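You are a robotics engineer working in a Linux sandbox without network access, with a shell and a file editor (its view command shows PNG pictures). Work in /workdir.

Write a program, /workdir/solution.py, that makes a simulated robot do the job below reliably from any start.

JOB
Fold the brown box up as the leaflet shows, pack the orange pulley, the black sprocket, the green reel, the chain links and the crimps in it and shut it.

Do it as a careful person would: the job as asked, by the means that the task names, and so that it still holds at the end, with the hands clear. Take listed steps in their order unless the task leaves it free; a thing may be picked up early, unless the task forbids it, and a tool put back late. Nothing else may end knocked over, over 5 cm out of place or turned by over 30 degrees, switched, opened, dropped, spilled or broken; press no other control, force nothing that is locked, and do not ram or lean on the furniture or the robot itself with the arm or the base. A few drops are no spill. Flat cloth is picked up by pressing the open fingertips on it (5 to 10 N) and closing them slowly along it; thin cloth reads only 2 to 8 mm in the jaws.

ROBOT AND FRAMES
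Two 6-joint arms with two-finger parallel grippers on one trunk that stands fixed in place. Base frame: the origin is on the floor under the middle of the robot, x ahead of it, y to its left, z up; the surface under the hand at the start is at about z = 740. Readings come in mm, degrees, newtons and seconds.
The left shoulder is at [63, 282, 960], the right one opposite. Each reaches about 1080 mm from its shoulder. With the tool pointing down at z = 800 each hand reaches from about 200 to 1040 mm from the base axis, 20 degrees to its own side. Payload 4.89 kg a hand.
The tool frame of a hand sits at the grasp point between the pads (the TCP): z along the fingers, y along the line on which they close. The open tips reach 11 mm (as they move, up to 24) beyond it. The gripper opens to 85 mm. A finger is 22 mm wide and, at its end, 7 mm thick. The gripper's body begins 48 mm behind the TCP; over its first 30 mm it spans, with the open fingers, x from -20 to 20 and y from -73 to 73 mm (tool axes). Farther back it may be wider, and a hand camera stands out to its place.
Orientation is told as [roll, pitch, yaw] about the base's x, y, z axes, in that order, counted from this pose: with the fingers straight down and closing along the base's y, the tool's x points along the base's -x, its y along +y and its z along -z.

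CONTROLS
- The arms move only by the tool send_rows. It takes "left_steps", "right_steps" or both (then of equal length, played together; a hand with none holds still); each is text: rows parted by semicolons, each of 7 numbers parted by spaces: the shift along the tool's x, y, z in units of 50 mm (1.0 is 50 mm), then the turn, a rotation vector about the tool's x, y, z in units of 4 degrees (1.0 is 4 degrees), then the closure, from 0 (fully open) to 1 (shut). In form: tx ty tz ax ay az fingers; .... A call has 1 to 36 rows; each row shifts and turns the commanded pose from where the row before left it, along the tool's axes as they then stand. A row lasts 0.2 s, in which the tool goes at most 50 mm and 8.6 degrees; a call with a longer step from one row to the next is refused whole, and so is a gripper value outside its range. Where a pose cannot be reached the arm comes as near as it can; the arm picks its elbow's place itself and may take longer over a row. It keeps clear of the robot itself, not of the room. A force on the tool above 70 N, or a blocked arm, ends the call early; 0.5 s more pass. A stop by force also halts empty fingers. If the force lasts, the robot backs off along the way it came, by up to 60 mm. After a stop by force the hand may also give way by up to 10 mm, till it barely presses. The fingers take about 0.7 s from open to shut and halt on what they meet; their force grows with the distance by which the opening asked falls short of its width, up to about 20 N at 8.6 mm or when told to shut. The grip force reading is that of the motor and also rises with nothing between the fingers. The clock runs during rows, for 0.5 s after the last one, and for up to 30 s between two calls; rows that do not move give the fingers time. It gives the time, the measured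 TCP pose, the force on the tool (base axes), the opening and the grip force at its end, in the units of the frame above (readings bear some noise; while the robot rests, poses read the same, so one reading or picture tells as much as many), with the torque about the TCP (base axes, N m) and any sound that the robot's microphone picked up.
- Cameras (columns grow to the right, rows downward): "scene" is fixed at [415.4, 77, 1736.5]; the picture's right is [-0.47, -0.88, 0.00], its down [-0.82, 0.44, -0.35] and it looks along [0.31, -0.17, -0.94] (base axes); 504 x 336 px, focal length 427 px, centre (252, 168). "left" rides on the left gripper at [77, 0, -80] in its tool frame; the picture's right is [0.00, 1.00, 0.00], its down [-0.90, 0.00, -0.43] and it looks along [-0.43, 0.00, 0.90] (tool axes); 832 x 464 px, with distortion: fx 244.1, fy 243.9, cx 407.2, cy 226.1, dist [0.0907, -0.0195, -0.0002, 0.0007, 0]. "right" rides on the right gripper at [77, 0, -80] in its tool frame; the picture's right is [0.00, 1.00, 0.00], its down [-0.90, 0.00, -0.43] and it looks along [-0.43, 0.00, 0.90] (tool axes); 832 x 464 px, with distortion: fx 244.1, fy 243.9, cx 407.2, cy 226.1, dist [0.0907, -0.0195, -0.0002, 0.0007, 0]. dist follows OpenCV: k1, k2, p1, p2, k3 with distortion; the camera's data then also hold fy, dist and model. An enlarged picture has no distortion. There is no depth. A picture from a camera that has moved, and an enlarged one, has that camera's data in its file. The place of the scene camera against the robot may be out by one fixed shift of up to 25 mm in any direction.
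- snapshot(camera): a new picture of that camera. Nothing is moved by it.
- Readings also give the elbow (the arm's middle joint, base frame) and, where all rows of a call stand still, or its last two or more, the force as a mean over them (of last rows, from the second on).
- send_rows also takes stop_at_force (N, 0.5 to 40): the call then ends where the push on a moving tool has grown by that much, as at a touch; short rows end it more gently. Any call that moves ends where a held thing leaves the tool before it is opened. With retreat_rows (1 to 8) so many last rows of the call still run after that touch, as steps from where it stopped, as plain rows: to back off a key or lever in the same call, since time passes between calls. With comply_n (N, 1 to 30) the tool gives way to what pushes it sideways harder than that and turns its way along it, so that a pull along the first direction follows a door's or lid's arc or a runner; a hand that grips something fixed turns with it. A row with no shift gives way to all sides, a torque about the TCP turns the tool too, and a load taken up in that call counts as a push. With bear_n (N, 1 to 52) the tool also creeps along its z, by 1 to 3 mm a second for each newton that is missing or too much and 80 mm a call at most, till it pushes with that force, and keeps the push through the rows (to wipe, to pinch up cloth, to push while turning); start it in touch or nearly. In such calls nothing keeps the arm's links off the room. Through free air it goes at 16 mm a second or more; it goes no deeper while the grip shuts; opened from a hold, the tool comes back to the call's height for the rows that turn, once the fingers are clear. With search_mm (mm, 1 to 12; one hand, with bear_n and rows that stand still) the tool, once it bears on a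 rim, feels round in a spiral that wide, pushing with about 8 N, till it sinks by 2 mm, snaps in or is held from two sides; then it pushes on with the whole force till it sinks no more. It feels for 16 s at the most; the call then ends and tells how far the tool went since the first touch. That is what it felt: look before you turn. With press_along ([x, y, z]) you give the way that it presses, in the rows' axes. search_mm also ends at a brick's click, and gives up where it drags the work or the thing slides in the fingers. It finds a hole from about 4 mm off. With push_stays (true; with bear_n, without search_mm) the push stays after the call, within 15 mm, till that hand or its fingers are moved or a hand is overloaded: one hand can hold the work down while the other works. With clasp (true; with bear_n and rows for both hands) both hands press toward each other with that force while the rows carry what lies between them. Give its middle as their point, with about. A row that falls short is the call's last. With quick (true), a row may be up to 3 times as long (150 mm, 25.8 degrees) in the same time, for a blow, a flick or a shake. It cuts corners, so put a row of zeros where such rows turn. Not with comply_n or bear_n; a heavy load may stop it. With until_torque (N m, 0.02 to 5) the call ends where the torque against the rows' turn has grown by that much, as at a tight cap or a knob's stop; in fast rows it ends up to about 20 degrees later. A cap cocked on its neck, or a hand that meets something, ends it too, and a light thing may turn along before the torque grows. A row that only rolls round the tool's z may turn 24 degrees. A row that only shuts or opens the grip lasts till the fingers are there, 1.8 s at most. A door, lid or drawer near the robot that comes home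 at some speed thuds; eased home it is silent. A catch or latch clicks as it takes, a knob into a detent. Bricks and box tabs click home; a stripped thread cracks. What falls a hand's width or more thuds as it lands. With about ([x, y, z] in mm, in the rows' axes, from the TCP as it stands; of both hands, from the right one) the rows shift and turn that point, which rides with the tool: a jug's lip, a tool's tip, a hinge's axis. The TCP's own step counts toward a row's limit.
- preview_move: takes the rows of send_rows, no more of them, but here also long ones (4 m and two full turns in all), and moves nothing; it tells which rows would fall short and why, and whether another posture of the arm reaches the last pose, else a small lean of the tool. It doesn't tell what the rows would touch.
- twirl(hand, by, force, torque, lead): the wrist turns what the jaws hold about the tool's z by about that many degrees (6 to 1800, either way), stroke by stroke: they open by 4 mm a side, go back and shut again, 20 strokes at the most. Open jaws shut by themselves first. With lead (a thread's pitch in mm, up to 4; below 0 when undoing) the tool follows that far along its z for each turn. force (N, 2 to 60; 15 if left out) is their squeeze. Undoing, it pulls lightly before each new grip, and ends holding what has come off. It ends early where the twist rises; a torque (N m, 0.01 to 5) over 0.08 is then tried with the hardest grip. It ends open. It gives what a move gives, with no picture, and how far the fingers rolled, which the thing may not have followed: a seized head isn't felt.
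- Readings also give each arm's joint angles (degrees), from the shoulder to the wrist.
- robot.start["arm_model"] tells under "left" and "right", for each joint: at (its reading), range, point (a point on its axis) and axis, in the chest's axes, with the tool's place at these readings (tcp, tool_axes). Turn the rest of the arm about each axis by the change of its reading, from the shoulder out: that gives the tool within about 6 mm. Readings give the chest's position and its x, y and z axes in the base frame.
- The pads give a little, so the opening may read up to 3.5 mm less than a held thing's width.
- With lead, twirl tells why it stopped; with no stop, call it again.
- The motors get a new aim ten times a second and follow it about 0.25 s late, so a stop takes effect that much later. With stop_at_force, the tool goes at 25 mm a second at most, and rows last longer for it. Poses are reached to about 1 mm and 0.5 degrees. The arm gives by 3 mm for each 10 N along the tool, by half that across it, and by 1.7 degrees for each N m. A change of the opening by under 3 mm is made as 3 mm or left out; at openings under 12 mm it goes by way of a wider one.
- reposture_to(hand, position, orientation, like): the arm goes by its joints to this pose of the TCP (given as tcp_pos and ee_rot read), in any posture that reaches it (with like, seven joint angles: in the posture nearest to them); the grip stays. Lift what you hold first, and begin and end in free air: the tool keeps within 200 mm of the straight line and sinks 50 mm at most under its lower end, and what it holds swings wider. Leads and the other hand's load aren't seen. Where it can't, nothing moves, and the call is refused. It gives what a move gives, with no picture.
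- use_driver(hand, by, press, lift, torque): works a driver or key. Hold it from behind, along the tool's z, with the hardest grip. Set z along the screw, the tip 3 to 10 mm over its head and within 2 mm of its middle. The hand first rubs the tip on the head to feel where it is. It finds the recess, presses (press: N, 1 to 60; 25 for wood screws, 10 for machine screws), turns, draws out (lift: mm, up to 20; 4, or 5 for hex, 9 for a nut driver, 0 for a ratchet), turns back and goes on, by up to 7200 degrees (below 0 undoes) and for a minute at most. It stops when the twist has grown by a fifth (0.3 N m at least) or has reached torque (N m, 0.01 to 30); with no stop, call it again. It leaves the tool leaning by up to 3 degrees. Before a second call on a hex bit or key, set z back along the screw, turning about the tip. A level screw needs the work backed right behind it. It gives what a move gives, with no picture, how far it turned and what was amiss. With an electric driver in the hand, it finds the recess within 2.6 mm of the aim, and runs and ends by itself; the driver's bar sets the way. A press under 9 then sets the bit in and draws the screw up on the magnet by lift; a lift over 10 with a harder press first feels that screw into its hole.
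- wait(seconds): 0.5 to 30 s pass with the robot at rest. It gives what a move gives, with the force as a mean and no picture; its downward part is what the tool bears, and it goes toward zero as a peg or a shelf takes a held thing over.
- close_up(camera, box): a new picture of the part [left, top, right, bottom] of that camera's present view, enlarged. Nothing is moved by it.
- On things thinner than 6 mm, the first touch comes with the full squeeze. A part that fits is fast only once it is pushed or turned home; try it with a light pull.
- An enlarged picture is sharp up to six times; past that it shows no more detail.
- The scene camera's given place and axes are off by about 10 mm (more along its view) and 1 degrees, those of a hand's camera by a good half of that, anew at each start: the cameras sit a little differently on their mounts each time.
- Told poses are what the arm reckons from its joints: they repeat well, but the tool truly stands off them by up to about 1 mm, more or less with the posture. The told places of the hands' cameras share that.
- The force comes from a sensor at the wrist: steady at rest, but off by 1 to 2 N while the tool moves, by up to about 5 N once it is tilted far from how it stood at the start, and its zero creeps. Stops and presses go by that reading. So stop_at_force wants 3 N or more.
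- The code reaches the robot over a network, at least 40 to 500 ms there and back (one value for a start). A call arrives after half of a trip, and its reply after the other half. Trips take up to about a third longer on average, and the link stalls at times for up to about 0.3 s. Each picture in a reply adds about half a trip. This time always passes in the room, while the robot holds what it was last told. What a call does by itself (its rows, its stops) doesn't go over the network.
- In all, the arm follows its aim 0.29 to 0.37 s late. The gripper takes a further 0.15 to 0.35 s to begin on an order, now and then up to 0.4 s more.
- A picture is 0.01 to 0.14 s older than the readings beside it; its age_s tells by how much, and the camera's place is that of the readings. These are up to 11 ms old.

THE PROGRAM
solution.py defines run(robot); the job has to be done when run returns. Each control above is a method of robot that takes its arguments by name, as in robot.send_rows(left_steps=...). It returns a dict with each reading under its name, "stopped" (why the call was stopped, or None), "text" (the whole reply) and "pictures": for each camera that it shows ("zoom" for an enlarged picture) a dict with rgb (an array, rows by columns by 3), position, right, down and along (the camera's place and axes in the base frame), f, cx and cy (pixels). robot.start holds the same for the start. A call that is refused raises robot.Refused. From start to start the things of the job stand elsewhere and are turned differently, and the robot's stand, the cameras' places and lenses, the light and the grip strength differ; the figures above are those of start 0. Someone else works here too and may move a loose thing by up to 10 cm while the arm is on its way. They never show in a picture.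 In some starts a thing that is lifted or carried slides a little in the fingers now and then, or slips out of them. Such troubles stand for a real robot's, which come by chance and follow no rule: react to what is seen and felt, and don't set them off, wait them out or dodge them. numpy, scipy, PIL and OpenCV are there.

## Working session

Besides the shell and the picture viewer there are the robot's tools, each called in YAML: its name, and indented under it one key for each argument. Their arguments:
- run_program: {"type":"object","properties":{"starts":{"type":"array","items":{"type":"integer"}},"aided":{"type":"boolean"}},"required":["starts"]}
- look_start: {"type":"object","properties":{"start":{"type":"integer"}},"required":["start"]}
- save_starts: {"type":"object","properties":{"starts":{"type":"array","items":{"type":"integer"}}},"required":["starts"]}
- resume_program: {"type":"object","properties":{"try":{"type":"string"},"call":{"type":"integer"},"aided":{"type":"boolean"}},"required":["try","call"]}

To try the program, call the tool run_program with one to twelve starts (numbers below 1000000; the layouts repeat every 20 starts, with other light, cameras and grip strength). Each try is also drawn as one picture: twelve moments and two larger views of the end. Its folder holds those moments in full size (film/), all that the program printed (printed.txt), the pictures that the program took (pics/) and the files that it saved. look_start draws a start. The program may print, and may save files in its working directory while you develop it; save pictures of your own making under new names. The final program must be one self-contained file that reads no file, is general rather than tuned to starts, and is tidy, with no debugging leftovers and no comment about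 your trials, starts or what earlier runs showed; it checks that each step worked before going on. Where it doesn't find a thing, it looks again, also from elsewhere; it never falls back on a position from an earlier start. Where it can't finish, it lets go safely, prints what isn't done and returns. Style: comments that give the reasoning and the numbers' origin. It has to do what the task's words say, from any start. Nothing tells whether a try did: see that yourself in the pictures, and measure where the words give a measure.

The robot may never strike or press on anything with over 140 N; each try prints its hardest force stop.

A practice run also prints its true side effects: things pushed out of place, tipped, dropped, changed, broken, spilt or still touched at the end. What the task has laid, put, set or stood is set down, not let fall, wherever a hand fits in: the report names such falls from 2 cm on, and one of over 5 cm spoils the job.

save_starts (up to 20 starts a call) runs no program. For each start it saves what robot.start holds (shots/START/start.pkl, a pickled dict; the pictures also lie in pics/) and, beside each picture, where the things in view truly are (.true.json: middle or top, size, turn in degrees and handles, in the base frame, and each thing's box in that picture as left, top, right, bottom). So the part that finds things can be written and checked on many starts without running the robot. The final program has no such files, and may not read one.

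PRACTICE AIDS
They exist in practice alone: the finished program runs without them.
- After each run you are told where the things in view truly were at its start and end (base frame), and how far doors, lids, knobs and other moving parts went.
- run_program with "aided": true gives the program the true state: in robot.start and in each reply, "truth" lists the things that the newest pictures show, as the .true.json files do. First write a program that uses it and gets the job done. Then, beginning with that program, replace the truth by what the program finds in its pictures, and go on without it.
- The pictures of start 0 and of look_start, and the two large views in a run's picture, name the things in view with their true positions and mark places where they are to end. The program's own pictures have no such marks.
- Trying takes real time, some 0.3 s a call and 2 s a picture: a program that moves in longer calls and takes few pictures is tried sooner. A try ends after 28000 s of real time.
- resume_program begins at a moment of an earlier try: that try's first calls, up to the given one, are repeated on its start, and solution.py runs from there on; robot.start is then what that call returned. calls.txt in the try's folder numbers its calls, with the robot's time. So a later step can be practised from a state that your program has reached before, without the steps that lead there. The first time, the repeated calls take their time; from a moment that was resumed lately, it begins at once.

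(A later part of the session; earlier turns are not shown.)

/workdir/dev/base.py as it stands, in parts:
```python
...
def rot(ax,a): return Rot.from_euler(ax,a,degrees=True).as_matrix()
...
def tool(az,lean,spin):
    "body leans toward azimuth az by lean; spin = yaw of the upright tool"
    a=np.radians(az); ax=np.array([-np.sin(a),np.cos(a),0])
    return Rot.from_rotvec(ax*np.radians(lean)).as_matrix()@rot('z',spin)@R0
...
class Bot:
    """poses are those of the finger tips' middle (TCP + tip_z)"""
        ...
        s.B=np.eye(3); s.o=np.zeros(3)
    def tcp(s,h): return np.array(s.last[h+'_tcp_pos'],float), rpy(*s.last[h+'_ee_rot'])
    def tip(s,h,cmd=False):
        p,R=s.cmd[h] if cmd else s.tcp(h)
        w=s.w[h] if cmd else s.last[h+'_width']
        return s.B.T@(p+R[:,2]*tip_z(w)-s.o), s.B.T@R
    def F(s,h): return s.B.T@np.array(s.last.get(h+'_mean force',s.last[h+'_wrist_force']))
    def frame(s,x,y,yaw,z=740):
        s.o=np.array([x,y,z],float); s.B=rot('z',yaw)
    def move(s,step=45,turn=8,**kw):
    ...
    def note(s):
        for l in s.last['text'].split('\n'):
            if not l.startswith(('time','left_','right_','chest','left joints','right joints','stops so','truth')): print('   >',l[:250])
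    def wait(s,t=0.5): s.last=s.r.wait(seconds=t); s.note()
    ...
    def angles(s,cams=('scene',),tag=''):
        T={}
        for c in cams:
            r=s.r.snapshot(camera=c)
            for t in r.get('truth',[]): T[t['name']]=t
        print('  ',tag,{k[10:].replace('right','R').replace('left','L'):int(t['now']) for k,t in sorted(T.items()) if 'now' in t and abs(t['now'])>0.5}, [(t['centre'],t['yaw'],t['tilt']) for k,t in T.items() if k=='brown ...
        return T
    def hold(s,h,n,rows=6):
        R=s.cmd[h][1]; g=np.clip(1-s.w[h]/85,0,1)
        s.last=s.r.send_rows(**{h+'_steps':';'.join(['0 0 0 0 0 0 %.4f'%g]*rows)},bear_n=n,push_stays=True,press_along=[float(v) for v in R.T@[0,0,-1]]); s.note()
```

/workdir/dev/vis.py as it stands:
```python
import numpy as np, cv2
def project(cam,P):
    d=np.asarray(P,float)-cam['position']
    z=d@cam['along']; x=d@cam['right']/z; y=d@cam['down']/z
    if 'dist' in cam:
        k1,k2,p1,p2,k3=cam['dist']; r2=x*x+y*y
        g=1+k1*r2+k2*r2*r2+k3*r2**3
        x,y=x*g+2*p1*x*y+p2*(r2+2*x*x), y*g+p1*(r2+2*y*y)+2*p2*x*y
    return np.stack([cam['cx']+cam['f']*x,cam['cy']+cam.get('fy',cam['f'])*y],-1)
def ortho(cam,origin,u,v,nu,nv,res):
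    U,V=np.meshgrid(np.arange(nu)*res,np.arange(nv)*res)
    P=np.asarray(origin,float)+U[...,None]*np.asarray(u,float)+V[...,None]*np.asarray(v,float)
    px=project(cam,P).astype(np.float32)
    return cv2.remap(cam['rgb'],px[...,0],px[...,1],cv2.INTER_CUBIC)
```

```bash
cd /workdir; ls runs/010_start3/film runs/010_start3/pics | head -20; python3 -c "
from PIL import Image
import glob
a=Image.open('shots/4/pics/000_scene.png').crop((330,0,490,130)).resize((800,650),Image.LANCZOS)
b=Image.open('shots/16/pics/000_scene.png').crop((210,0,370,130)).resize((800,650),Image.LANCZOS)
W=Image.new('RGB',(1600,650)); W.paste(a,(0,0)); W.paste(b,(800,0)); W.save('pics/o1.png')
import sys,pickle; sys.path.insert(0,'dev')
from vis import *
ims=[]
for i in (0,2,7,14):
    s=pickle.load(open(f'shots/{i}/start.pkl','rb'))
    im=ortho(s['pictures']['left'],[1150,750,740],[0,-1,0],[-1,0,0],700,400,2)
    im2=ortho(s['pictures']['right'],[1150,750,740],[0,-1,0],[-1,0,0],700,400,2)
    im[:,375:]=im2[:,375:]
    for x in range(400,1150,100): cv2.line(im,(0,(1150-x)//2),(700,(1150-x)//2),(255,0,0)); cv2.putText(im,str(x),(0,(1150-x)//2),0,0.4,(255,255,0))
    for y in range(-600,750,200): cv2.line(im,((750-y)//2,0),((750-y)//2,400),(255,0,0)); cv2.putText(im,str(y),((750-y)//2,10),0,0.4,(255,255,0))
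    ims.append(im)
Image.fromarray(np.vstack([np.hstack(ims[:2]),np.hstack(ims[2:])])).save('pics/o2.png')
"
```

```text
runs/010_start3/film:
00_86s.png
01_93s.png
02_99s.png
03_105s.png
04_111s.png
05_117s.png
06_125s.png
07_130s.png
08_136s.png
09_167s.png
10_259s.png
11_259s.png

runs/010_start3/pics:
074_scene.json
074_scene.png
080_scene.json
080_scene.png
082_scene.json
```

View /workdir/pics/o1.png

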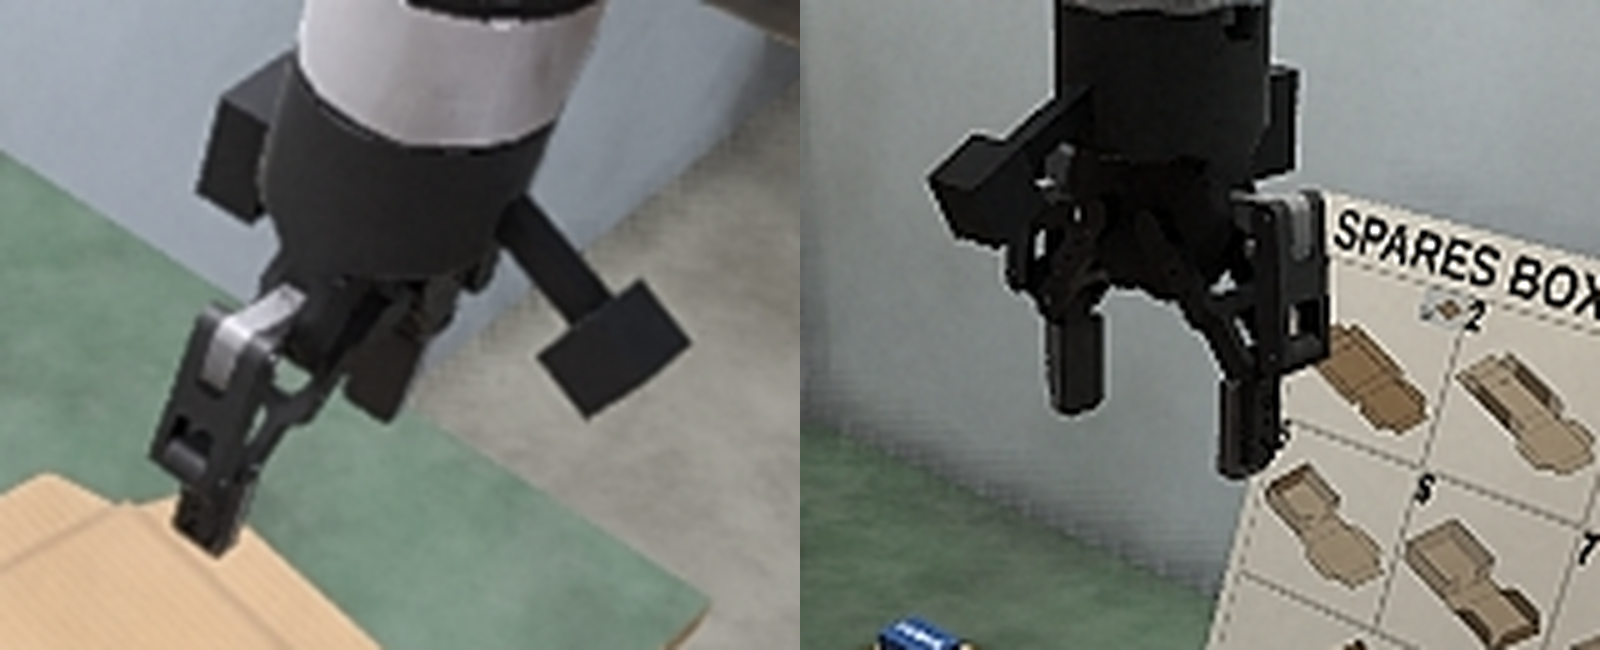

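View /workdir/pics/o2.png

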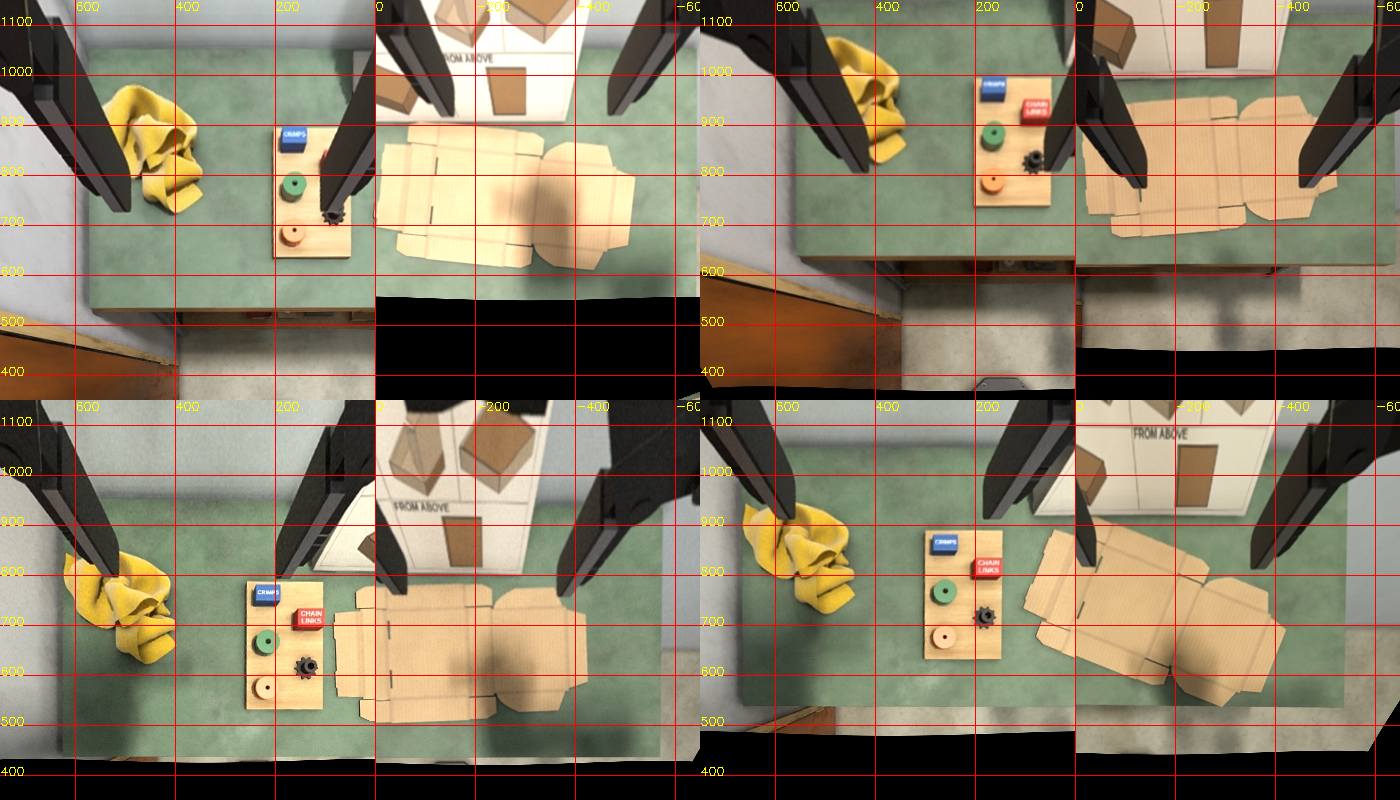

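```bash
cd /workdir; cat > dev/kin.py <<'EOF'
import numpy as np, pickle
from scipy.spatial.transform import Rotation as Rot
from scipy.spatial import cKDTree
S0=pickle.load(open('/workdir/shots/0/start.pkl','rb'))
CH=np.array([0,0,960.])
J=[0,1,3,4,5,6]
def rodr(a,t):
    K=np.array([[0,-a[2],a[1]],[a[2],0,-a[0]],[-a[1],a[0],0]])
    return np.eye(3)+np.sin(t)*K+(1-np.cos(t))*K@K
class Arm:
    def __init__(s,h):
        m=S0['arm_model'][h]
        s.at=np.array(m['at'])[J]; s.rng=np.array(m['range'])[J]
        s.pt=np.array(m['point'])[J]+CH; s.ax=np.array(m['axis'])[J]; s.ax/=np.linalg.norm(s.ax,axis=1)[:,None]
        s.tcp=np.array(m['tcp'])+CH; s.R=Rot.from_matrix(np.array(m['tool_axes']).T).as_matrix()
    def fk(s,q):
        R=np.eye(3); t=np.zeros(3); P=[];A=[]
        for i in range(6):
            p=R@s.pt[i]+t; a=R@s.ax[i]; P.append(p); A.append(a)
            Q=rodr(a,np.radians(q[i]-s.at[i])); R=Q@R; t=Q@(t-p)+p
        return R@s.tcp+t,R@s.R,np.array(P),np.array(A)
    def ik(s,p,R,q):
        q=np.array(q,float)
        for it in range(60):
            x,Q,P,A=s.fk(q)
            e=np.r_[p-x,200*Rot.from_matrix(R@Q.T).as_rotvec()]
            if np.abs(e).max()<0.05: break
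            Jm=np.vstack([np.cross(A,x-P).T,200*A.T])
            d=np.degrees(Jm.T@np.linalg.solve(Jm@Jm.T+25*np.eye(6),e))
            d*=min(1,10/np.abs(d).max())
            q=np.clip(q+d,s.rng[:,0],s.rng[:,1])
        return q,np.abs(e).max()
    def capsules(s,q):
        x,R,P,A=s.fk(q)
        sh=P[1]; el=P[2]; n=A[1]*np.sign((sh-P[0])@A[1])
        el0=el-n*((el-P[0])@n); el_u=el0+n*138; el_f=el0+n*7
        w1=P[3]; w2=P[4]; w3=P[5]
        return [(sh,el_u,58),(el_u,el_f,62),(el_f,w1,45),(w1-n*20,w2,45),(w2+(w2-w3)*0.2,w3,45),(w3-R[:,2]*20,w3+R[:,2]*50,42)]
ARM={h:Arm(h) for h in('left','right')}
def tip_z(w): return 11+np.sqrt(57.5**2-(37-(85.4-w)/2)**2)-44
def boxpts(lo,hi,d=5):
    g=[np.linspace(a,b,max(2,int(np.ceil(abs(b-a)/d))+1)) for a,b in zip(lo,hi)]
    G=np.stack(np.meshgrid(*g,indexing='ij'),-1); m=np.ones(G.shape[:3],bool); m[1:-1,1:-1,1:-1]=False
    return G[m]
def bar(a,b,hx,r,d=5):
    a=np.array(a,float);b=np.array(b,float);L=np.linalg.norm(b-a);e=(b-a)/L;n=np.array([-e[1],e[0]])
    p=boxpts([-hx,-r*0.7,-r],[hx,L+r*0.7,r],d); yz=a+p[:,1:2]*e+p[:,2:3]*n
    return np.c_[p[:,0],yz]
_c={}
def hand(w):
    k=int(round(w))
    if k in _c: return _c[k]
    w=k; t=tip_z(w); y=w/2
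    f=[boxpts([-11,y,t-37.5],[11,y+7.5,t],3),boxpts([-7,y+7,t-45],[7,y+13,t-6],4)]
    j=np.array([y+7.5,t-44.5]); base=np.array([13.2,-77.6]); j2=j+[18,-6.5]; drv=np.array([30.6,-83.6]); cp=drv+(j-base)/57.5@np.array([[0.545,-0.838],[0.838,0.545]])*38*np.array([1,1])
    cp=np.array([57+ (w/85)*11,-68-(w/85)*22])
    f+=[bar(j,j2,13.5,6),bar(base,j,19.5,6),bar(j2,cp,13.5,6),bar(drv,cp,7,6)]
    f=np.vstack(f); P=[f,f*[1,-1,1],boxpts([-17,-22,-85],[17,22,-48]),boxpts([-17,-40,-95],[17,40,-68])]
    a=np.linspace(0,2*np.pi,40,endpoint=False)
    for z in np.arange(-95,-200,-6.): P.append(np.c_[38*np.cos(a),38*np.sin(a),a*0+z])
    P.append(boxpts([-54,-18,-128],[-27,18,-85]))
    c=boxpts([-22,-22,-26],[22,22,0]); Rc=rodr(np.array([0,1.,0]),np.radians(-25.5)); P.append(c@Rc.T+[77,0,-80])
    P.append(np.linspace([35,0,-125],[80,0,-98],12))
    _c[k]=np.vstack(P); return _c[k]
def segdist(P,a,b):
    d=b-a; t=np.clip((P-a)@d/(d@d),0,1); return np.linalg.norm(P-a-t[:,None]*d,axis=1)
def cloud(p,R,w): return hand(w)@R.T+p
def clearance(L,Rr):
    "each: (q,p,R,w) -> hand-hand, arm-involving distance"
    A=cloud(*L[1:]); B=cloud(*Rr[1:])
    hh=cKDTree(A[::2]).query(B[::2])[0].min()
    ca=ARM['left'].capsules(L[0]); cb=ARM['right'].capsules(Rr[0]); aa=1e9
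    for a,b,r in ca[2:]:
        aa=min(aa,segdist(B[::3],a,b).min()-r)
        for c,d,r2 in cb[2:]: aa=min(aa,segdist(np.linspace(c,d,12),a,b).min()-r-r2)
    for a,b,r in cb[2:]: aa=min(aa,segdist(A[::3],a,b).min()-r)
    return hh,aa
EOF
python3 -c "
import sys; sys.path.insert(0,'dev')
from kin import *
from base import *
# check against readings of run 003 and the bump of run 006
print(ARM['left'].fk([-13.5,10.4,115.3,117.4,33.9,-92.5])[0], ARM['right'].fk([18.5,21.8,92.7,114.3,90.4,-71.7])[0])
def st(h,tip,R,w=0):
    p=np.array(tip,float)+[745,-199,740]-R[:,2]*tip_z(w); q,e=ARM[h].ik(p,R,ARM[h].at); return (q,p,R,w),e
L,e=st('left',[0,0,8.5],tool(120,35,-60)); print(L[0],e)
for u in (-110,-100,-92,-80): print(u,clearance(L,st('right',[u,-10,30],tool(0,0,0))[0]))
L,e=st('left',[0,0,8.5],tool(90,45,90)); print(L[0],e)
for u in (-110,-70,-58): print(u,clearance(L,st('right',[u-7,0,20],tool(0,0,0))[0]))
"

```

```text
[ 599.6  205.1 1001.2] [600.1 -99.8 949.7]
[ 28.8  62.   66.5 159.4  72.7 -26.4] 0.009229807094698117
-110 (np.float64(11.25919124907861), np.float64(15.505046332263113))
-100 (np.float64(1.7842441853971902), np.float64(7.599788198326806))
-92 (np.float64(0.8123453325385039), np.float64(0.4393155767092125))
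-80 (np.float64(0.7760149503449791), np.float64(-10.16942306667475))
[ 22.6  66.   60.2 147.3  49.3 120.5] 0.00017103842606047692
-110 (np.float64(41.002689606216826), np.float64(51.9257284172633))
-70 (np.float64(1.1047872843951612), np.float64(13.052054492863533))
-58 (np.float64(2.2016944431531598), np.float64(1.0509293492836704))
```

```bash
cd /workdir; cat > dev/prim.py <<'EOF'
def sind(a): return np.sin(np.radians(a))
def cosd(a): return np.cos(np.radians(a))
def unit(a): return np.array([cosd(a),sind(a),0.])
UP=np.array([0,0,1.])
def locate(b,cams=('scene',),tag=''):
    T=b.angles(cams,tag)
    M={'':(0,0),' left side':(89,0),' right side':(-89,0),' back wall':(0,-81.5),' front wall':(0,81.5)}
    A=[];Bq=[]
    for k,m in M.items():
        t=T.get('brown box'+k)
        if t: A.append(m); Bq.append(t.get('pivot',t['centre'])[:2])
    A=np.array(A,float);Bq=np.array(Bq); a=A-A.mean(0); c=Bq-Bq.mean(0)
    if len(A)<3: print('poor frame',len(A)); return T
    yaw=np.degrees(np.arctan2((a[:,0]*c[:,1]-a[:,1]*c[:,0]).sum(),(a*c).sum()))
    o=Bq.mean(0)-rot('z',yaw)[:2,:2]@A.mean(0); b.frame(o[0],o[1],yaw)
    return T
def low(R,w=0):
    "height of the tips' middle over their lowest corner"
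    return 11*abs(R[2,0])+(w/2+7.5)*abs(R[2,1])
def press(b,h,uv,R,n,w=0,pre=(0,0),top=3):
    z=top+low(R,w)
    b.move(**{h:([uv[0],uv[1],z+8],R,w)},step=25)
    b.move(**{h:([uv[0],uv[1],z+0.5],R,w)},step=5)
    b.hold(h,n,8)
    F=b.F(h)
    d=b.B@np.array([(F[0]+pre[0])/2.6,(F[1]+pre[1])/2.6,0])
    Rw=b.cmd[h][1]; g=np.clip(1-w/85,0,1); r=Rw.T@d/50/3
    b.last=b.r.send_rows(**{h+'_steps':';'.join(['%.5f %.5f %.5f 0 0 0 %.4f'%(*r,g)]*3+['0 0 0 0 0 0 %.4f'%g]*3)},bear_n=n,push_stays=True,press_along=[float(v) for v in Rw.T@[0,0,-1]]); b.note()
    b.cmd[h]=b.tcp(h)
    print('press',h,F,'->',b.F(h),b.tip(h)[0])
def unpress(b,h,dz=15):
    b.cmd[h]=b.tcp(h); p=b.tip(h,True)[0]
    b.move(**{h:(p+[0,0,dz],)},step=8)
class Flap:
    "hinge through c, flap points to azimuth az, length L; tool spin as given"
    def __init__(s,c,az,L,spin): s.c=np.array([c[0],c[1],0.]); s.az=az; s.e=unit(az); s.t=unit(az+90); s.L=L; s.spin=spin
    def pose(s,sc,zc,back=0,side=0,along=0):
        R=Rot.from_rotvec(-s.e*np.radians(side)).as_matrix()@tool(s.az,back,s.spin)
        n=R[:,0]*np.sign(R[:,0]@s.e)
        return (s.c+s.e*sc+UP*zc+s.t*along+11*n,R,0)
    def corner(s,b,h):
        p,R=b.tip(h); n=R[:,0]*np.sign(R[:,0]@s.e); q=p-11*n-s.c
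        return np.array([q@s.e,q[2]])
def lift(b,h,f,N=18,ang=35,z0=0.8):
    L=f.L
    b.move(**{h:f.pose(L+6,12)},step=25); b.move(**{h:[f.pose(L+6,z0),f.pose(L+0.5,z0)]},step=4)
    pa=[float(v) for v in b.tip(h,True)[1].T@-f.e]
    path=[f.pose(L+0.5-0.001*i,z0+0.3*i) for i in range(1,7)]+[f.pose(L*cosd(a)+0.5,z0+1.8+L*sind(a)) for a in np.arange(2,ang+0.1,2.2)]
    b.move(**{h:path},bear_n=N,press_along=pa)
    c=f.corner(b,h); print('lift: corner',c,'r %.1f'%np.hypot(*c),'F',b.F(h))
    b.cmd[h]=b.tcp(h)
    b.move(**{h:f.pose(L+8,c[1])},step=6)
def over(b,h,f,ang,r=None,back=25,side=0,along=0,rest=13):
    L=f.L; r=r or L-10
    b.move(**{h:f.pose(L+8,2)},step=12)
    path=[f.pose(L*cosd(rest)+1,2)]
    for a in (20,30,40,50):
        k=(a-20)/30; path.append(f.pose(L*cosd(a)-1.5-3*k,1.5+L*sind(a)-11))
    for a in list(np.arange(62,ang-4,10))+[ang]:
        k=min(1,(a-50)/60)
        path.append(f.pose(r*cosd(a)+1.5*sind(a),1.5+r*sind(a)-1.5*cosd(a),back*k,side*k,along*k))
    b.move(**{h:path},step=7); print('over: corner',f.corner(b,h),'F',b.F(h))
    return path
def away(b,h,f,back=25,side=0,along=0):
    b.move(**{h:[f.pose(-10,f.L+12,back,side,along),f.pose(10,f.L+25,back,side,along)]},step=12)
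EOF
cat dev/base.py dev/prim.py > solution.py; cat >> solution.py <<'EOF'
def run(robot):
    b=Bot(robot); locate(b)
    b.move(right=([0,-35,40],tool(0,0,0),85),left=([-60,260,220],tool(0,0,90),0))
    b.move(right=([0,-35,4],),step=10)
    b.frame(660,-190,0)
    b.move(right=[(b.tip('right',True)[0]+[0,0,-0.001*i],) for i in range(5)]+[([0,-35,4],tool(0,0,0))],step=10,bear_n=8)
    print(b.tip('right')[0]); unpress(b,'right',60); b.move(right=([-150,-60,100],None,0))
    locate(b); print(b.o)
    RL=tool(90,45,90)
    b.move(left=([10,60,120],RL,0))
    press(b,'left',(10,25),RL,40,pre=(5,0))
    f=Flap((-89,0),180,48,0)
    lift(b,'right',f); locate(b)
    over(b,'right',f,135,side=20,along=30); b.angles(); away(b,'right',f,25,20,30); b.angles()
    b.move(right=[([-60,-150,120],tool(0,0,0)),([100,-150,120],tool(0,0,180)),([150,0,40],)])
    f=Flap((89,0),0,48,180)
    lift(b,'right',f); locate(b)
    over(b,'right',f,150,back=15,side=-20,along=-30); b.angles(); away(b,'right',f,15,-20,-30); b.angles()
    print(' '*1500)
EOF
cat > dev/fake.py <<'EOF'
import sys,pickle,numpy as np,importlib.util,json
sys.path.insert(0,'/workdir/dev')
from kin import *
R0=np.diag([-1.,1.,-1.])
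class Fake:
    class Refused(Exception): pass
    def __init__(s,n,box=None):
        s.start=pickle.load(open(f'/workdir/shots/{n}/start.pkl','rb')); s.t=0; s.n=0
        s.q={h:np.array(s.start[h+'_joint angles'])[J] for h in ARM}
        s.p={h:np.array(s.start[h+'_tcp_pos']) for h in ARM}
        s.R={h:Rot.from_euler('xyz',s.start[h+'_ee_rot'],degrees=True).as_matrix()@R0 for h in ARM}
        s.w={h:85. for h in ARM}
        T={t['name']:t for c in('scene','left','right') for t in json.load(open(f'/workdir/shots/{n}/pics/000_{c}.true.json'))['things']}
        s.T=T; s.dx=T['orange pulley']['centre'][0]-665; s.dy=T['orange pulley']['centre'][1]-170
        s.box=box or (T['brown box']['centre'][0],T['brown box']['centre'][1],(T['brown box']['yaw']%360)-180)
        s.start['truth']=s.truth(); s.verbose=True
    def truth(s):
        x,y,a=s.box; c,n=np.cos(np.radians(a)),np.sin(np.radians(a))
        return [dict(name='brown box'+k,centre=[x+c*u-n*v,y+n*u+c*v,741],yaw=a,tilt=0) for k,(u,v) in {'':(0,0),' left side':(89,0),' right side':(-89,0),' back wall':(0,-81.5),' front wall':(0,81.5)}.items()]+[s.T[k] for k in('orange pulley','black sprocket','green reel','chain links','crimps')]
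    def reply(s):
        r={'stopped':None,'text':'','time':s.t,'pictures':{},'truth':s.truth()}
        for h in ARM:
            r[h+'_tcp_pos']=list(s.p[h]); r[h+'_ee_rot']=list(Rot.from_matrix(s.R[h]@R0).as_euler('xyz',degrees=True)); r[h+'_width']=s.w[h]
            r[h+'_wrist_force']=[0,0,0]; r[h+'_grasp_force']=0; r[h+'_joint angles']=list(np.insert(s.q[h],2,0)); r[h+'_ft_torque']=[0,0,0]
        return r
    def snapshot(s,camera): return s.reply()
    def wait(s,seconds): s.t+=seconds; return s.reply()
    def send_rows(s,**kw):
        rows={h:np.array([[float(v) for v in r.split()] for r in kw[h+'_steps'].split(';')]) for h in ARM if h+'_steps' in kw}
        n=len(next(iter(rows.values()))); s.n+=1; worst={}
        assert n<=36
        for i in range(n):
            for h,r in rows.items():
                r=r[i]; assert np.linalg.norm(r[:3])<=1.0001 and np.linalg.norm(r[3:6])*4<=8.6,r
                s.p[h]=s.p[h]+s.R[h]@r[:3]*50; s.R[h]=s.R[h]@Rot.from_rotvec(np.radians(r[3:6]*4)).as_matrix(); s.w[h]=85*(1-r[6])
                q0=s.q[h]; s.q[h],e=ARM[h].ik(s.p[h],s.R[h],s.q[h])
                C=cloud(s.p[h],s.R[h],s.w[h]); caps=ARM[h].capsules(s.q[h])
                S=np.vstack([np.c_[np.linspace(a,b,6),np.full(6,r_)] for a,b,r_ in caps[1:]]+[np.c_[C,np.zeros(len(C))]])
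                lx=895+s.dx; nrm=np.array([-0.906,0,0.423]); d=(S[:,:3]-[lx,0,740])@nrm-S[:,3]
                d=np.maximum(d,np.maximum(S[:,2]-S[:,3]-1030,np.abs(S[:,1]+170-s.dy)-260-S[:,3]))
                body=S[(np.linalg.norm(S[:,:3]-s.p[h],axis=1)>s.w[h]/2+40)&(S[:,0]>525+s.dx-S[:,3])]
                v={'ik':-e,'elbow':s.q[h][2],'lim':np.min(np.minimum(s.q[h]-ARM[h].rng[:,0],ARM[h].rng[:,1]-s.q[h])),'wrist':min(abs(s.q[h][4]),180-abs(s.q[h][4])),'leaflet':d.min(),'wall':min(1050+s.dx-(S[:,0]+S[:,3]).max(),570+s.dy-(S[:,1]+S[:,3]).max()),'table':(body[:,2]-body[:,3]).min()-740 if len(body) else 99}
                for k,x in v.items(): worst[h[0]+'.'+k]=min(worst.get(h[0]+'.'+k,1e9),x)
            if i%2==0 or i==n-1:
                hh,aa=clearance(*[(s.q[h],s.p[h],s.R[h],s.w[h]) for h in('left','right')])
                worst['x.hh']=min(worst.get('x.hh',1e9),hh); worst['x.aa']=min(worst.get('x.aa',1e9),aa)
            s.t+=0.2
        lim={'ik':-0.5,'elbow':20,'lim':8,'wrist':15,'leaflet':20,'wall':20,'table':12,'hh':15,'aa':20}
        bad={k:round(float(x),1) for k,x in worst.items() if x<lim[k[2:]]}
        if bad:
            import traceback
            print('  !! call',s.n,bad,[f'{f.name}:{f.lineno}' for f in traceback.extract_stack() if 'solution' in f.filename][:-1])
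        return s.reply()
if __name__=='__main__':
    sp=importlib.util.spec_from_file_location('solution',sys.argv[1]); m=importlib.util.module_from_spec(sp); sp.loader.exec_module(m)
    f=Fake(int(sys.argv[2]),tuple(map(float,sys.argv[3:6])) or None); m.run(f); print('calls',f.n,'t',f.t)
EOF
python3 dev/fake.py solution.py 3 660 -190 0 | cut -c1-200
```

```text
    {} [([np.float64(660.0), np.float64(-190.0), 741], 0.0, 0)]
   > 
   > 
   > 
[  0. -35.   4.]
   > 
   > 
    {} [([np.float64(660.0), np.float64(-190.0), 741], 0.0, 0)]
[ 660. -190.  740.]
   > 
   > 
   > 
   > 
   > 
press left [0. 0. 0.] -> [0. 0. 0.] [11.9 25.  11.3]
   > 
   > 
   > 
lift: corner [39.8 30.1] r 49.9 F [0. 0. 0.]
   > 
    {} [([np.float64(660.0), np.float64(-190.0), 741], 0.0, 0)]
   > 
   > 
over: corner [-25.8  29.4] F [0. 0. 0.]
    {} [([np.float64(660.0), np.float64(-190.0), 741], 0.0, 0)]
   > 
    {} [([np.float64(660.0), np.float64(-190.0), 741], 0.0, 0)]
  !! call 18 {'r.ik': -33.0, 'r.lim': 0.0} ['run:158']
   > 
  !! call 19 {'r.lim': 2.2} ['run:160', 'lift:124']
   > 
  !! call 20 {'r.lim': 2.2} ['run:160', 'lift:124']
   > 
  !! call 21 {'r.lim': 2.2} ['run:160', 'lift:127']
   > 
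lift: corner [39.8 30.1] r 49.9 F [0. 0. 0.]
  !! call 22 {'r.lim': 2.2} ['run:160', 'lift:130']
   > 
    {} [([np.float64(660.0), np.float64(-190.0), 741], 0.0, 0)]
  !! call 23 {'r.lim': 2.2} ['run:161', 'over:133']
   > 
  !! call 24 {'r.ik': -38.2, 'r.lim': 0.0} ['run:161', 'over:140']
   > 
over: corner [-32.2  21.8] F [0. 0. 0.]
    {} [([np.float64(660.0), np.float64(-190.0), 741], 0.0, 0)]
  !! call 25 {'r.ik': -38.1, 'r.lim': 0.0} ['run:161', 'away:143']
   > 
    {} [([np.float64(660.0), np.float64(-190.0), 741], 0.0, 0)]
                                                                                                                                                                                                        
calls 25 t 45.0000000000001
```

```bash
cd /workdir; sed -i "s/if not l.startswith((/if l and not l.startswith(('stopped in row',/" dev/base.py; cat > dev/search.py <<'EOF'
import sys; sys.path.insert(0,'dev')
exec(open('dev/base.py').read()); exec(open('dev/prim.py').read())
from kin import ARM,clearance,cloud
O=np.array([660,-190,740.])
def st(h,tip,R,w=0,q=None):
    p=np.array(tip,float)+O-R[:,2]*tip_z(w); q,e=ARM[h].ik(p,R,ARM[h].at if q is None else q); return (q,p,R,w) if e<1 else None
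def arc(f,ang,back,side,along):
    r=f.L-10
    out=[f.pose(f.L,1),f.pose(f.L*0.6,f.L*0.55)]
    for a in (90,120,ang):
        k=min(1,(a-50)/60); out.append(f.pose(r*cosd(a)+1.5*sind(a),1.5+r*sind(a)-1.5*cosd(a),back*k,side*k,along*k))
    return out
if __name__=='__main__':
  near=[st('right',*p) for p in arc(Flap((-89,0),180,48,0),150,25,15,25)]
  far=[st('right',*p) for p in arc(Flap((89,0),0,48,0),150,15,-15,-25)]
  for az in (80,90,100):
   for lean in (30,40,50):
    for spin in (-45,0,45,90):
        R=tool(az,lean,spin); L=st('left',[0,25,3+low(R)],R)
        if L is None: continue
        a=np.min([clearance(L,r) for r in near],0); c=np.min([clearance(L,r) for r in far],0)
        print(az,lean,spin,a,c,'elbow %.0f'%L[0][2],'low %.0f'%(cloud(*L[1:])[np.linalg.norm(cloud(*L[1:])-L[1],axis=1)>50][:,2].min()-740))
EOF
python3 dev/search.py
```

```text
80 30 -45 [46.7 56.5] [14.5 23.1] elbow 72 low 40
80 30 0 [21.4 32.5] [ 9.4 23.4] elbow 72 low 38
80 30 45 [ 7.5 16.6] [ 3.1 23. ] elbow 72 low 44
80 30 90 [61.2 63.5] [ 1.8 23.1] elbow 72 low 50
80 40 -45 [59.2 67.2] [34.8 39.7] elbow 76 low 31
80 40 0 [32.6 49.8] [16.7 40.2] elbow 76 low 28
80 40 45 [26.4 34.2] [19.7 39.5] elbow 76 low 35
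80 40 90 [63.6 75.5] [ 2.2 35.2] elbow 76 low 43
80 50 -45 [65.2 79.9] [54.3 55.7] elbow 78 low 17
80 50 0 [47.4 66.3] [34.1 56.1] elbow 78 low 17
80 50 45 [45.  50.6] [34.2 55.6] elbow 78 low 25
80 50 90 [64.7 88.2] [10.5 43.5] elbow 78 low 35
90 30 -45 [42.4 49.9] [16.  27.9] elbow 76 low 42
90 30 0 [ 8.3 29.9] [17.9 28.3] elbow 76 low 38
90 30 45 [1.9 6.4] [ 7.7 27.8] elbow 76 low 42
90 30 90 [52.1 59.6] [ 1.9 28. ] elbow 76 low 53
90 40 -45 [51.7 58.6] [37.3 44.6] elbow 81 low 30
90 40 0 [25.4 46.9] [24.3 45.5] elbow 81 low 28
90 40 45 [17.1 23.3] [24.6 44.6] elbow 81 low 33
90 40 90 [52.8 65.4] [ 1.7 44.9] elbow 81 low 46
90 50 -45 [63.9 69.8] [57.8 61. ] elbow 83 low 10
90 50 0 [42.7 60.6] [40.6 62.5] elbow 83 low 17
90 50 45 [29.  39.6] [41.1 61. ] elbow 83 low 22
90 50 90 [56.2 70.5] [14.6 57.7] elbow 83 low 39
100 30 -45 [38.4 44. ] [18.2 32. ] elbow 80 low 44
100 30 0 [ 5.1 26.4] [25.8 32.6] elbow 80 low 38
100 30 45 [ 1.6 -2.9] [ 9.  32.1] elbow 80 low 40
100 30 90 [40.2 51.5] [10.1 32.1] elbow 80 low 50
100 40 -45 [45.4 50.9] [39.3 49.2] elbow 85 low 25
100 40 0 [21.7 40.4] [32.5 49.8] elbow 84 low 28
100 40 45 [ 5.8 10.5] [25.5 49.3] elbow 84 low 31
100 40 90 [36.  48.8] [13.6 49.3] elbow 84 low 43
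100 50 -45 [54.2 59.4] [60.7 65.7] elbow 87 low 4
100 50 0 [32.6 53.3] [47.8 66.6] elbow 87 low 17
100 50 45 [ 9.  25.6] [44.1 65.8] elbow 87 low 20
100 50 90 [37.4 52.1] [24.6 65.9] elbow 87 low 35
```

```bash
cd /workdir; cat dev/base.py dev/prim.py > solution.py; cat >> solution.py <<'EOF'
def run(robot):
    b=Bot(robot); locate(b)
    RL=tool(85,42,-40)
    b.move(right=([0,-35,40],tool(0,0,0),85),left=([-80,260,220],tool(85,15,-40),0))
    b.move(right=([0,-35,4],),step=10)
    b.frame(660,-190,0)
    b.move(right=[(b.tip('right',True)[0]+[0,0,-0.001*i],) for i in range(5)]+[([0,-35,4],tool(0,0,0))],step=10,bear_n=8)
    print(b.tip('right')[0]); unpress(b,'right',60); b.move(right=([-150,-60,100],None,0))
    locate(b); print(b.o)
    b.move(left=([0,80,100],RL,0))
    press(b,'left',(0,22),RL,40,pre=(5,0))
    f=Flap((-89,0),180,48,0)
    lift(b,'right',f); locate(b)
    over(b,'right',f,135,side=15,along=25); b.angles(); away(b,'right',f,25,15,25); b.angles()
    b.move(right=[([-60,-130,110],tool(0,0,0)),([140,-130,110],),([155,0,40],)])
    f=Flap((89,0),0,48,0)
    lift(b,'right',f); locate(b)
    over(b,'right',f,150,back=15,side=-15,along=-25); b.angles(); away(b,'right',f,15,-15,-25); b.angles()
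    print(' '*1500)
EOF
python3 dev/fake.py solution.py 3 660 -190 0 | grep '!!'
```

```text
(no output)
```

run_program:
  starts: [3]
  aided: true

```text
start 3: the program ran to its end; ended at 68 s after 33 calls; force stops 0; side effects: spares box is still touched; picture: runs/011_start3/film.png
truly, at the start (base frame, mm): brown box middle [745.0, -199.0, 741.0], turned -180.0 degrees; orange pulley middle [665.0, 170.0, 758.0], turned -90.0 degrees; brown box inside top [745.0, -200.0, 743.0], turned -180.0 degrees; black sprocket middle [705.0, 90.0, 758.0], turned -90.0 degrees; green reel middle [750.0, 170.0, 759.0], turned -90.0 degrees; chain links middle [795.0, 90.0, 759.0], turned -90.0 degrees; crimps middle [840.0, 170.0, 759.0], turned -90.0 degrees; brown box right side middle [632.0, -199.0, 741.0], turned to 0.0 degrees (shut 90.0, open 0.0); brown box back wall middle [745.0, -305.0, 741.0], turned to -0.0 degrees (shut 90.0, open 0.0); brown box right back ear middle [632.0, -304.0, 741.0], turned to 0.0 degrees (shut 90.0, open 0.0); brown box front wall middle [745.0, -93.0, 741.0], turned to -0.0 degrees (shut 90.0, open 0.0); brown box right front ear middle [631.0, -92.0, 741.0], turned to -0.0 degrees (shut 90.0, open 0.0); brown box wall top middle [744.0, -66.0, 741.0], turned to -0.0 degrees (shut 90.0, open 0.0); brown box left side middle [858.0, -198.0, 741.0], turned to 0.0 degrees (shut 90.0, open 0.0); brown box inner wall middle [744.0, -39.0, 741.0], turned to 0.0 degrees (shut 90.0, open 0.0); brown box left back ear middle [858.0, -304.0, 741.0], turned to 0.0 degrees (shut 90.0, open 0.0)
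truly, at the end (base frame, mm): brown box middle [672.0, -192.0, 741.0], turned -178.0 degrees; orange pulley middle [665.0, 170.0, 758.0], turned -90.0 degrees; brown box inside top [672.0, -193.0, 743.0], turned -178.0 degrees; black sprocket middle [705.0, 90.0, 758.0], turned -90.0 degrees; green reel middle [750.0, 170.0, 759.0], turned -90.0 degrees; chain links middle [795.0, 90.0, 759.0], turned -90.0 degrees; crimps middle [840.0, 170.0, 759.0], turned -90.0 degrees; brown box front wall middle [669.0, -86.0, 742.0], turned to 0.0 degrees (shut 90.0, open 0.0); brown box left side middle [786.0, -188.0, 742.0], turned to 0.1 degrees (shut 90.0, open 0.0); brown box wall top middle [668.0, -58.0, 742.0], turned to -0.0 degrees (shut 90.0, open 0.0); brown box left back ear middle [789.0, -293.0, 742.0], turned to 0.0 degrees (shut 90.0, open 0.0); brown box right side middle [559.0, -195.0, 741.0], turned to 0.0 degrees (shut 90.0, open 0.0); brown box inner wall middle [668.0, -32.0, 742.0], turned to -0.0 degrees (shut 90.0, open 0.0); brown box left front ear middle [782.0, -81.0, 742.0], turned to 0.0 degrees (shut 90.0, open 0.0); brown box right front ear middle [556.0, -88.0, 742.0], turned to 0.0 degrees (shut 90.0, open 0.0); brown box back wall middle [676.0, -297.0, 741.0], turned to 0.0 degrees (shut 90.0, open 0.0)
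truly, parts that move: brown box right side turns from 90 (shut) to 0 (open) degrees: 0 at the start, 0 to 0 on the way, 0 at the end; brown box back wall turns from 90 (shut) to 0 (open) degrees: -0 at the start, -0 to -0 on the way, 0 at the end; brown box right back ear turns from 90 (shut) to 0 (open) degrees: 0 at the start, 0 to 0 on the way, 0 at the end; brown box front wall turns from 90 (shut) to 0 (open) degrees: -0 at the start, -0 to -0 on the way, 0 at the end; brown box right front ear turns from 90 (shut) to 0 (open) degrees: -0 at the start, -0 to -0 on the way, 0 at the end; brown box wall top turns from 90 (shut) to 0 (open) degrees: -0 at the start, -0 to -0 on the way, -0 at the end; brown box left side turns from 90 (shut) to 0 (open) degrees: 0 at the start, 0 to 0.1 on the way, 0.1 at the end; brown box inner wall turns from 90 (shut) to 0 (open) degrees: 0 at the start, 0 to 0 on the way, -0 at the end
    {} [([745.0, -199.0, 741.0], -180.0, 0)]
[  1.2 -34.5   2. ]
    {} [([672.0, -191.0, 742.0], -178.0, 0)]
[ 671.7 -191.3  740. ]
press left [-8.6  3.2 29.4] -> [-7.8  0.8 40.2] [-0.1 22.2  7.2]
lift: corner [-17.3  27.1] r 32.2 F [-0.3 -0.5 -0.6]
    {} [([672.0, -191.0, 741.0], -178.0, 0)]
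over: corner [-27.2  29.1] F [ 0.6 -1.7 -0.1]
    {} [([672.0, -191.0, 741.0], -178.0, 0)]
    {} [([672.0, -191.0, 741.0], -178.0, 0)]
lift: corner [-2.9 29.6] r 29.7 F [ 0.9 -0.   0.1]
    {} [([672.0, -192.0, 741.0], -178.0, 0)]
over: corner [-32.8  21.8] F [0.5 0.3 1. ]
    {} [([672.0, -192.0, 741.0], -178.0, 0)]
    {} [([672.0, -192.0, 741.0], -178.0, 0)]
```

```bash
cd /workdir; cat $(ls -d runs/* | tail -1)/printed.txt | cut -c1-220 | grep -v 'stopped in row'
```

```text
    {} [([745.0, -199.0, 741.0], -180.0, 0)]
[  1.2 -34.5   2. ]
    {} [([672.0, -191.0, 742.0], -178.0, 0)]
[ 671.7 -191.3  740. ]
press left [-8.6  3.2 29.4] -> [-7.8  0.8 40.2] [-0.1 22.2  7.2]
lift: corner [-17.3  27.1] r 32.2 F [-0.3 -0.5 -0.6]
    {} [([672.0, -191.0, 741.0], -178.0, 0)]
over: corner [-27.2  29.1] F [ 0.6 -1.7 -0.1]
    {} [([672.0, -191.0, 741.0], -178.0, 0)]
    {} [([672.0, -191.0, 741.0], -178.0, 0)]
lift: corner [-2.9 29.6] r 29.7 F [ 0.9 -0.   0.1]
    {} [([672.0, -192.0, 741.0], -178.0, 0)]
over: corner [-32.8  21.8] F [0.5 0.3 1. ]
    {} [([672.0, -192.0, 741.0], -178.0, 0)]
    {} [([672.0, -192.0, 741.0], -178.0, 0)]
                                                                                                                                                                                                                            
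```

```bash
cd /workdir; python3 - <<'EOF'
s=open('dev/prim.py').read()
a=s.index('def lift'); e=s.index('def over')
s=s[:a]+'''def lift(b,h,f,N=18,ang=35):
    L=f.L
    b.move(**{h:f.pose(L+5,10)},step=25); b.move(**{h:f.pose(L+5,-4)},step=2.5,stop_at_force=4)
    z0=f.corner(b,h)[1]+0.4
    b.move(**{h:[f.pose(L+5,z0),f.pose(L+2,z0)]},step=4)
    pa=[float(v) for v in b.tip(h,True)[1].T@-f.e]
    path=[f.pose(L+2-0.001*i,z0) for i in range(1,9)]+[f.pose(L*cosd(a)+2,z0+L*sind(a)) for a in np.arange(2,ang+0.1,2.2)]
    b.move(**{h:path},bear_n=N,press_along=pa)
    c=f.corner(b,h); print('lift: z0 %.1f corner'%z0,c,'r %.1f'%np.hypot(*c),'F',b.F(h))
    b.cmd[h]=b.tcp(h)
    b.move(**{h:f.pose(L+8,c[1])},step=6)
'''+s[e:]
open('dev/prim.py','w').write(s)
EOF
cat dev/base.py dev/prim.py > solution.py; cat >> solution.py <<'EOF'
def run(robot):
    b=Bot(robot); locate(b)
    f=Flap((-89,0),180,48,0)
    lift(b,'right',f); locate(b)
    over(b,'right',f,135,side=15,along=25); b.angles(); away(b,'right',f,25,15,25); b.angles()
    b.move(right=[([-60,-130,110],tool(0,0,0)),([140,-130,110],),([155,0,40],)])
    f=Flap((89,0),0,48,0)
    lift(b,'right',f); locate(b)
    over(b,'right',f,150,back=15,side=-15,along=-25); b.angles(); away(b,'right',f,15,-15,-25); b.angles()
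    print(' '*1500)
EOF
sed -n 8,16p runs/011_start3/calls.txt
```

```text
8 14.1 s send_rows
9 15.7 s send_rows
10 16.9 s send_rows
11 19.3 s send_rows
12 21.3 s send_rows
13 24.0 s send_rows
14 25.8 s send_rows
15 31.0 s send_rows
16 34.4 s send_rows
```

resume_program:
  try: "011_start3"
  call: 12
  aided: true

```text
start 3: the program ran to its end; ended at 70 s after 24 calls; force stops 0; side effects: spares box is still touched; picture: runs/012_start3/film.png
truly, at the start (base frame, mm): brown box middle [745.0, -199.0, 741.0], turned -180.0 degrees; orange pulley middle [665.0, 170.0, 758.0], turned -90.0 degrees; brown box inside top [745.0, -200.0, 743.0], turned -180.0 degrees; black sprocket middle [705.0, 90.0, 758.0], turned -90.0 degrees; green reel middle [750.0, 170.0, 759.0], turned -90.0 degrees; chain links middle [795.0, 90.0, 759.0], turned -90.0 degrees; crimps middle [840.0, 170.0, 759.0], turned -90.0 degrees; brown box right side middle [632.0, -199.0, 741.0], turned to 0.0 degrees (shut 90.0, open 0.0); brown box back wall middle [745.0, -305.0, 741.0], turned to -0.0 degrees (shut 90.0, open 0.0); brown box right back ear middle [632.0, -304.0, 741.0], turned to 0.0 degrees (shut 90.0, open 0.0); brown box front wall middle [745.0, -93.0, 741.0], turned to -0.0 degrees (shut 90.0, open 0.0); brown box right front ear middle [631.0, -92.0, 741.0], turned to -0.0 degrees (shut 90.0, open 0.0); brown box wall top middle [744.0, -66.0, 741.0], turned to -0.0 degrees (shut 90.0, open 0.0); brown box left side middle [858.0, -198.0, 741.0], turned to 0.0 degrees (shut 90.0, open 0.0); brown box inner wall middle [744.0, -39.0, 741.0], turned to 0.0 degrees (shut 90.0, open 0.0); brown box left back ear middle [858.0, -304.0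, 741.0], turned to 0.0 degrees (shut 90.0, open 0.0)
truly, at the end (base frame, mm): brown box middle [675.0, -190.0, 741.0], turned -178.0 degrees; orange pulley middle [665.0, 170.0, 758.0], turned -90.0 degrees; brown box inside top [675.0, -192.0, 743.0], turned -178.0 degrees; black sprocket middle [705.0, 90.0, 758.0], turned -90.0 degrees; green reel middle [750.0, 170.0, 759.0], turned -90.0 degrees; chain links middle [795.0, 90.0, 759.0], turned -90.0 degrees; crimps middle [840.0, 170.0, 759.0], turned -90.0 degrees; brown box front wall middle [671.0, -85.0, 742.0], turned to 0.1 degrees (shut 90.0, open 0.0); brown box wall top middle [670.0, -57.0, 742.0], turned to -0.0 degrees (shut 90.0, open 0.0); brown box left side middle [788.0, -186.0, 742.0], turned to 0.1 degrees (shut 90.0, open 0.0); brown box left back ear middle [792.0, -291.0, 742.0], turned to 0.1 degrees (shut 90.0, open 0.0); brown box right side middle [562.0, -195.0, 744.0], turned to 4.8 degrees (shut 90.0, open 0.0); brown box inner wall middle [669.0, -30.0, 742.0], turned to -0.0 degrees (shut 90.0, open 0.0); brown box right front ear middle [558.0, -87.0, 744.0], turned to 0.1 degrees (shut 90.0, open 0.0); brown box left front ear middle [783.0, -79.0, 742.0], turned to 0.0 degrees (shut 90.0, open 0.0); brown box back wall middle [679.0, -296.0, 741.0], turned to 0.0 degrees (shut 90.0, open 0.0)
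truly, parts that move: brown box right side turns from 90 (shut) to 0 (open) degrees: 0 at the start, 0 to 4.8 on the way, 4.8 at the end; brown box back wall turns from 90 (shut) to 0 (open) degrees: -0 at the start, -0 to -0 on the way, 0 at the end; brown box right back ear turns from 90 (shut) to 0 (open) degrees: 0 at the start, 0 to 0 on the way, 0 at the end; brown box front wall turns from 90 (shut) to 0 (open) degrees: -0 at the start, -0 to 0.1 on the way, 0.1 at the end; brown box right front ear turns from 90 (shut) to 0 (open) degrees: -0 at the start, -0 to 0.1 on the way, 0.1 at the end; brown box wall top turns from 90 (shut) to 0 (open) degrees: -0 at the start, -0 to -0 on the way, -0 at the end; brown box left side turns from 90 (shut) to 0 (open) degrees: 0 at the start, 0 to 0.1 on the way, 0.1 at the end; brown box inner wall turns from 90 (shut) to 0 (open) degrees: 0 at the start, 0 to 0 on the way, -0 at the end
    {} [([672.0, -191.0, 741.0], -178.0, 0)]
lift: z0 -0.4 corner [22.  27.4] r 35.1 F [0.7 0.5 0. ]
    {'R side': 4} [([675.0, -191.0, 741.0], -178.0, 0)]
over: corner [-25.4  28.4] F [-0.3 -0.5 -0.9]
    {'R side': 4} [([677.0, -190.0, 741.0], -177.0, 0)]
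    {'R side': 4} [([677.0, -190.0, 741.0], -177.0, 0)]
lift: z0 -0.5 corner [ 3.1 26.9] r 27.1 F [0.9 1.3 0.7]
    {'R side': 4} [([675.0, -190.0, 741.0], -178.0, 0)]
over: corner [-31.9  21.9] F [0.3 0.1 0.3]
    {'R side': 4} [([675.0, -190.0, 741.0], -178.0, 0)]
    {'R side': 4} [([675.0, -190.0, 741.0], -178.0, 0)]
```

```bash
cd /workdir; cat $(ls -d runs/* | tail -1)/printed.txt | cut -c1-220 | grep -v 'stopped in row'
```

```text
    {} [([672.0, -191.0, 741.0], -178.0, 0)]
lift: z0 -0.4 corner [22.  27.4] r 35.1 F [0.7 0.5 0. ]
    {'R side': 4} [([675.0, -191.0, 741.0], -178.0, 0)]
over: corner [-25.4  28.4] F [-0.3 -0.5 -0.9]
    {'R side': 4} [([677.0, -190.0, 741.0], -177.0, 0)]
    {'R side': 4} [([677.0, -190.0, 741.0], -177.0, 0)]
lift: z0 -0.5 corner [ 3.1 26.9] r 27.1 F [0.9 1.3 0.7]
    {'R side': 4} [([675.0, -190.0, 741.0], -178.0, 0)]
over: corner [-31.9  21.9] F [0.3 0.1 0.3]
    {'R side': 4} [([675.0, -190.0, 741.0], -178.0, 0)]
    {'R side': 4} [([675.0, -190.0, 741.0], -178.0, 0)]
                                                                                                                                                                                                                            
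```

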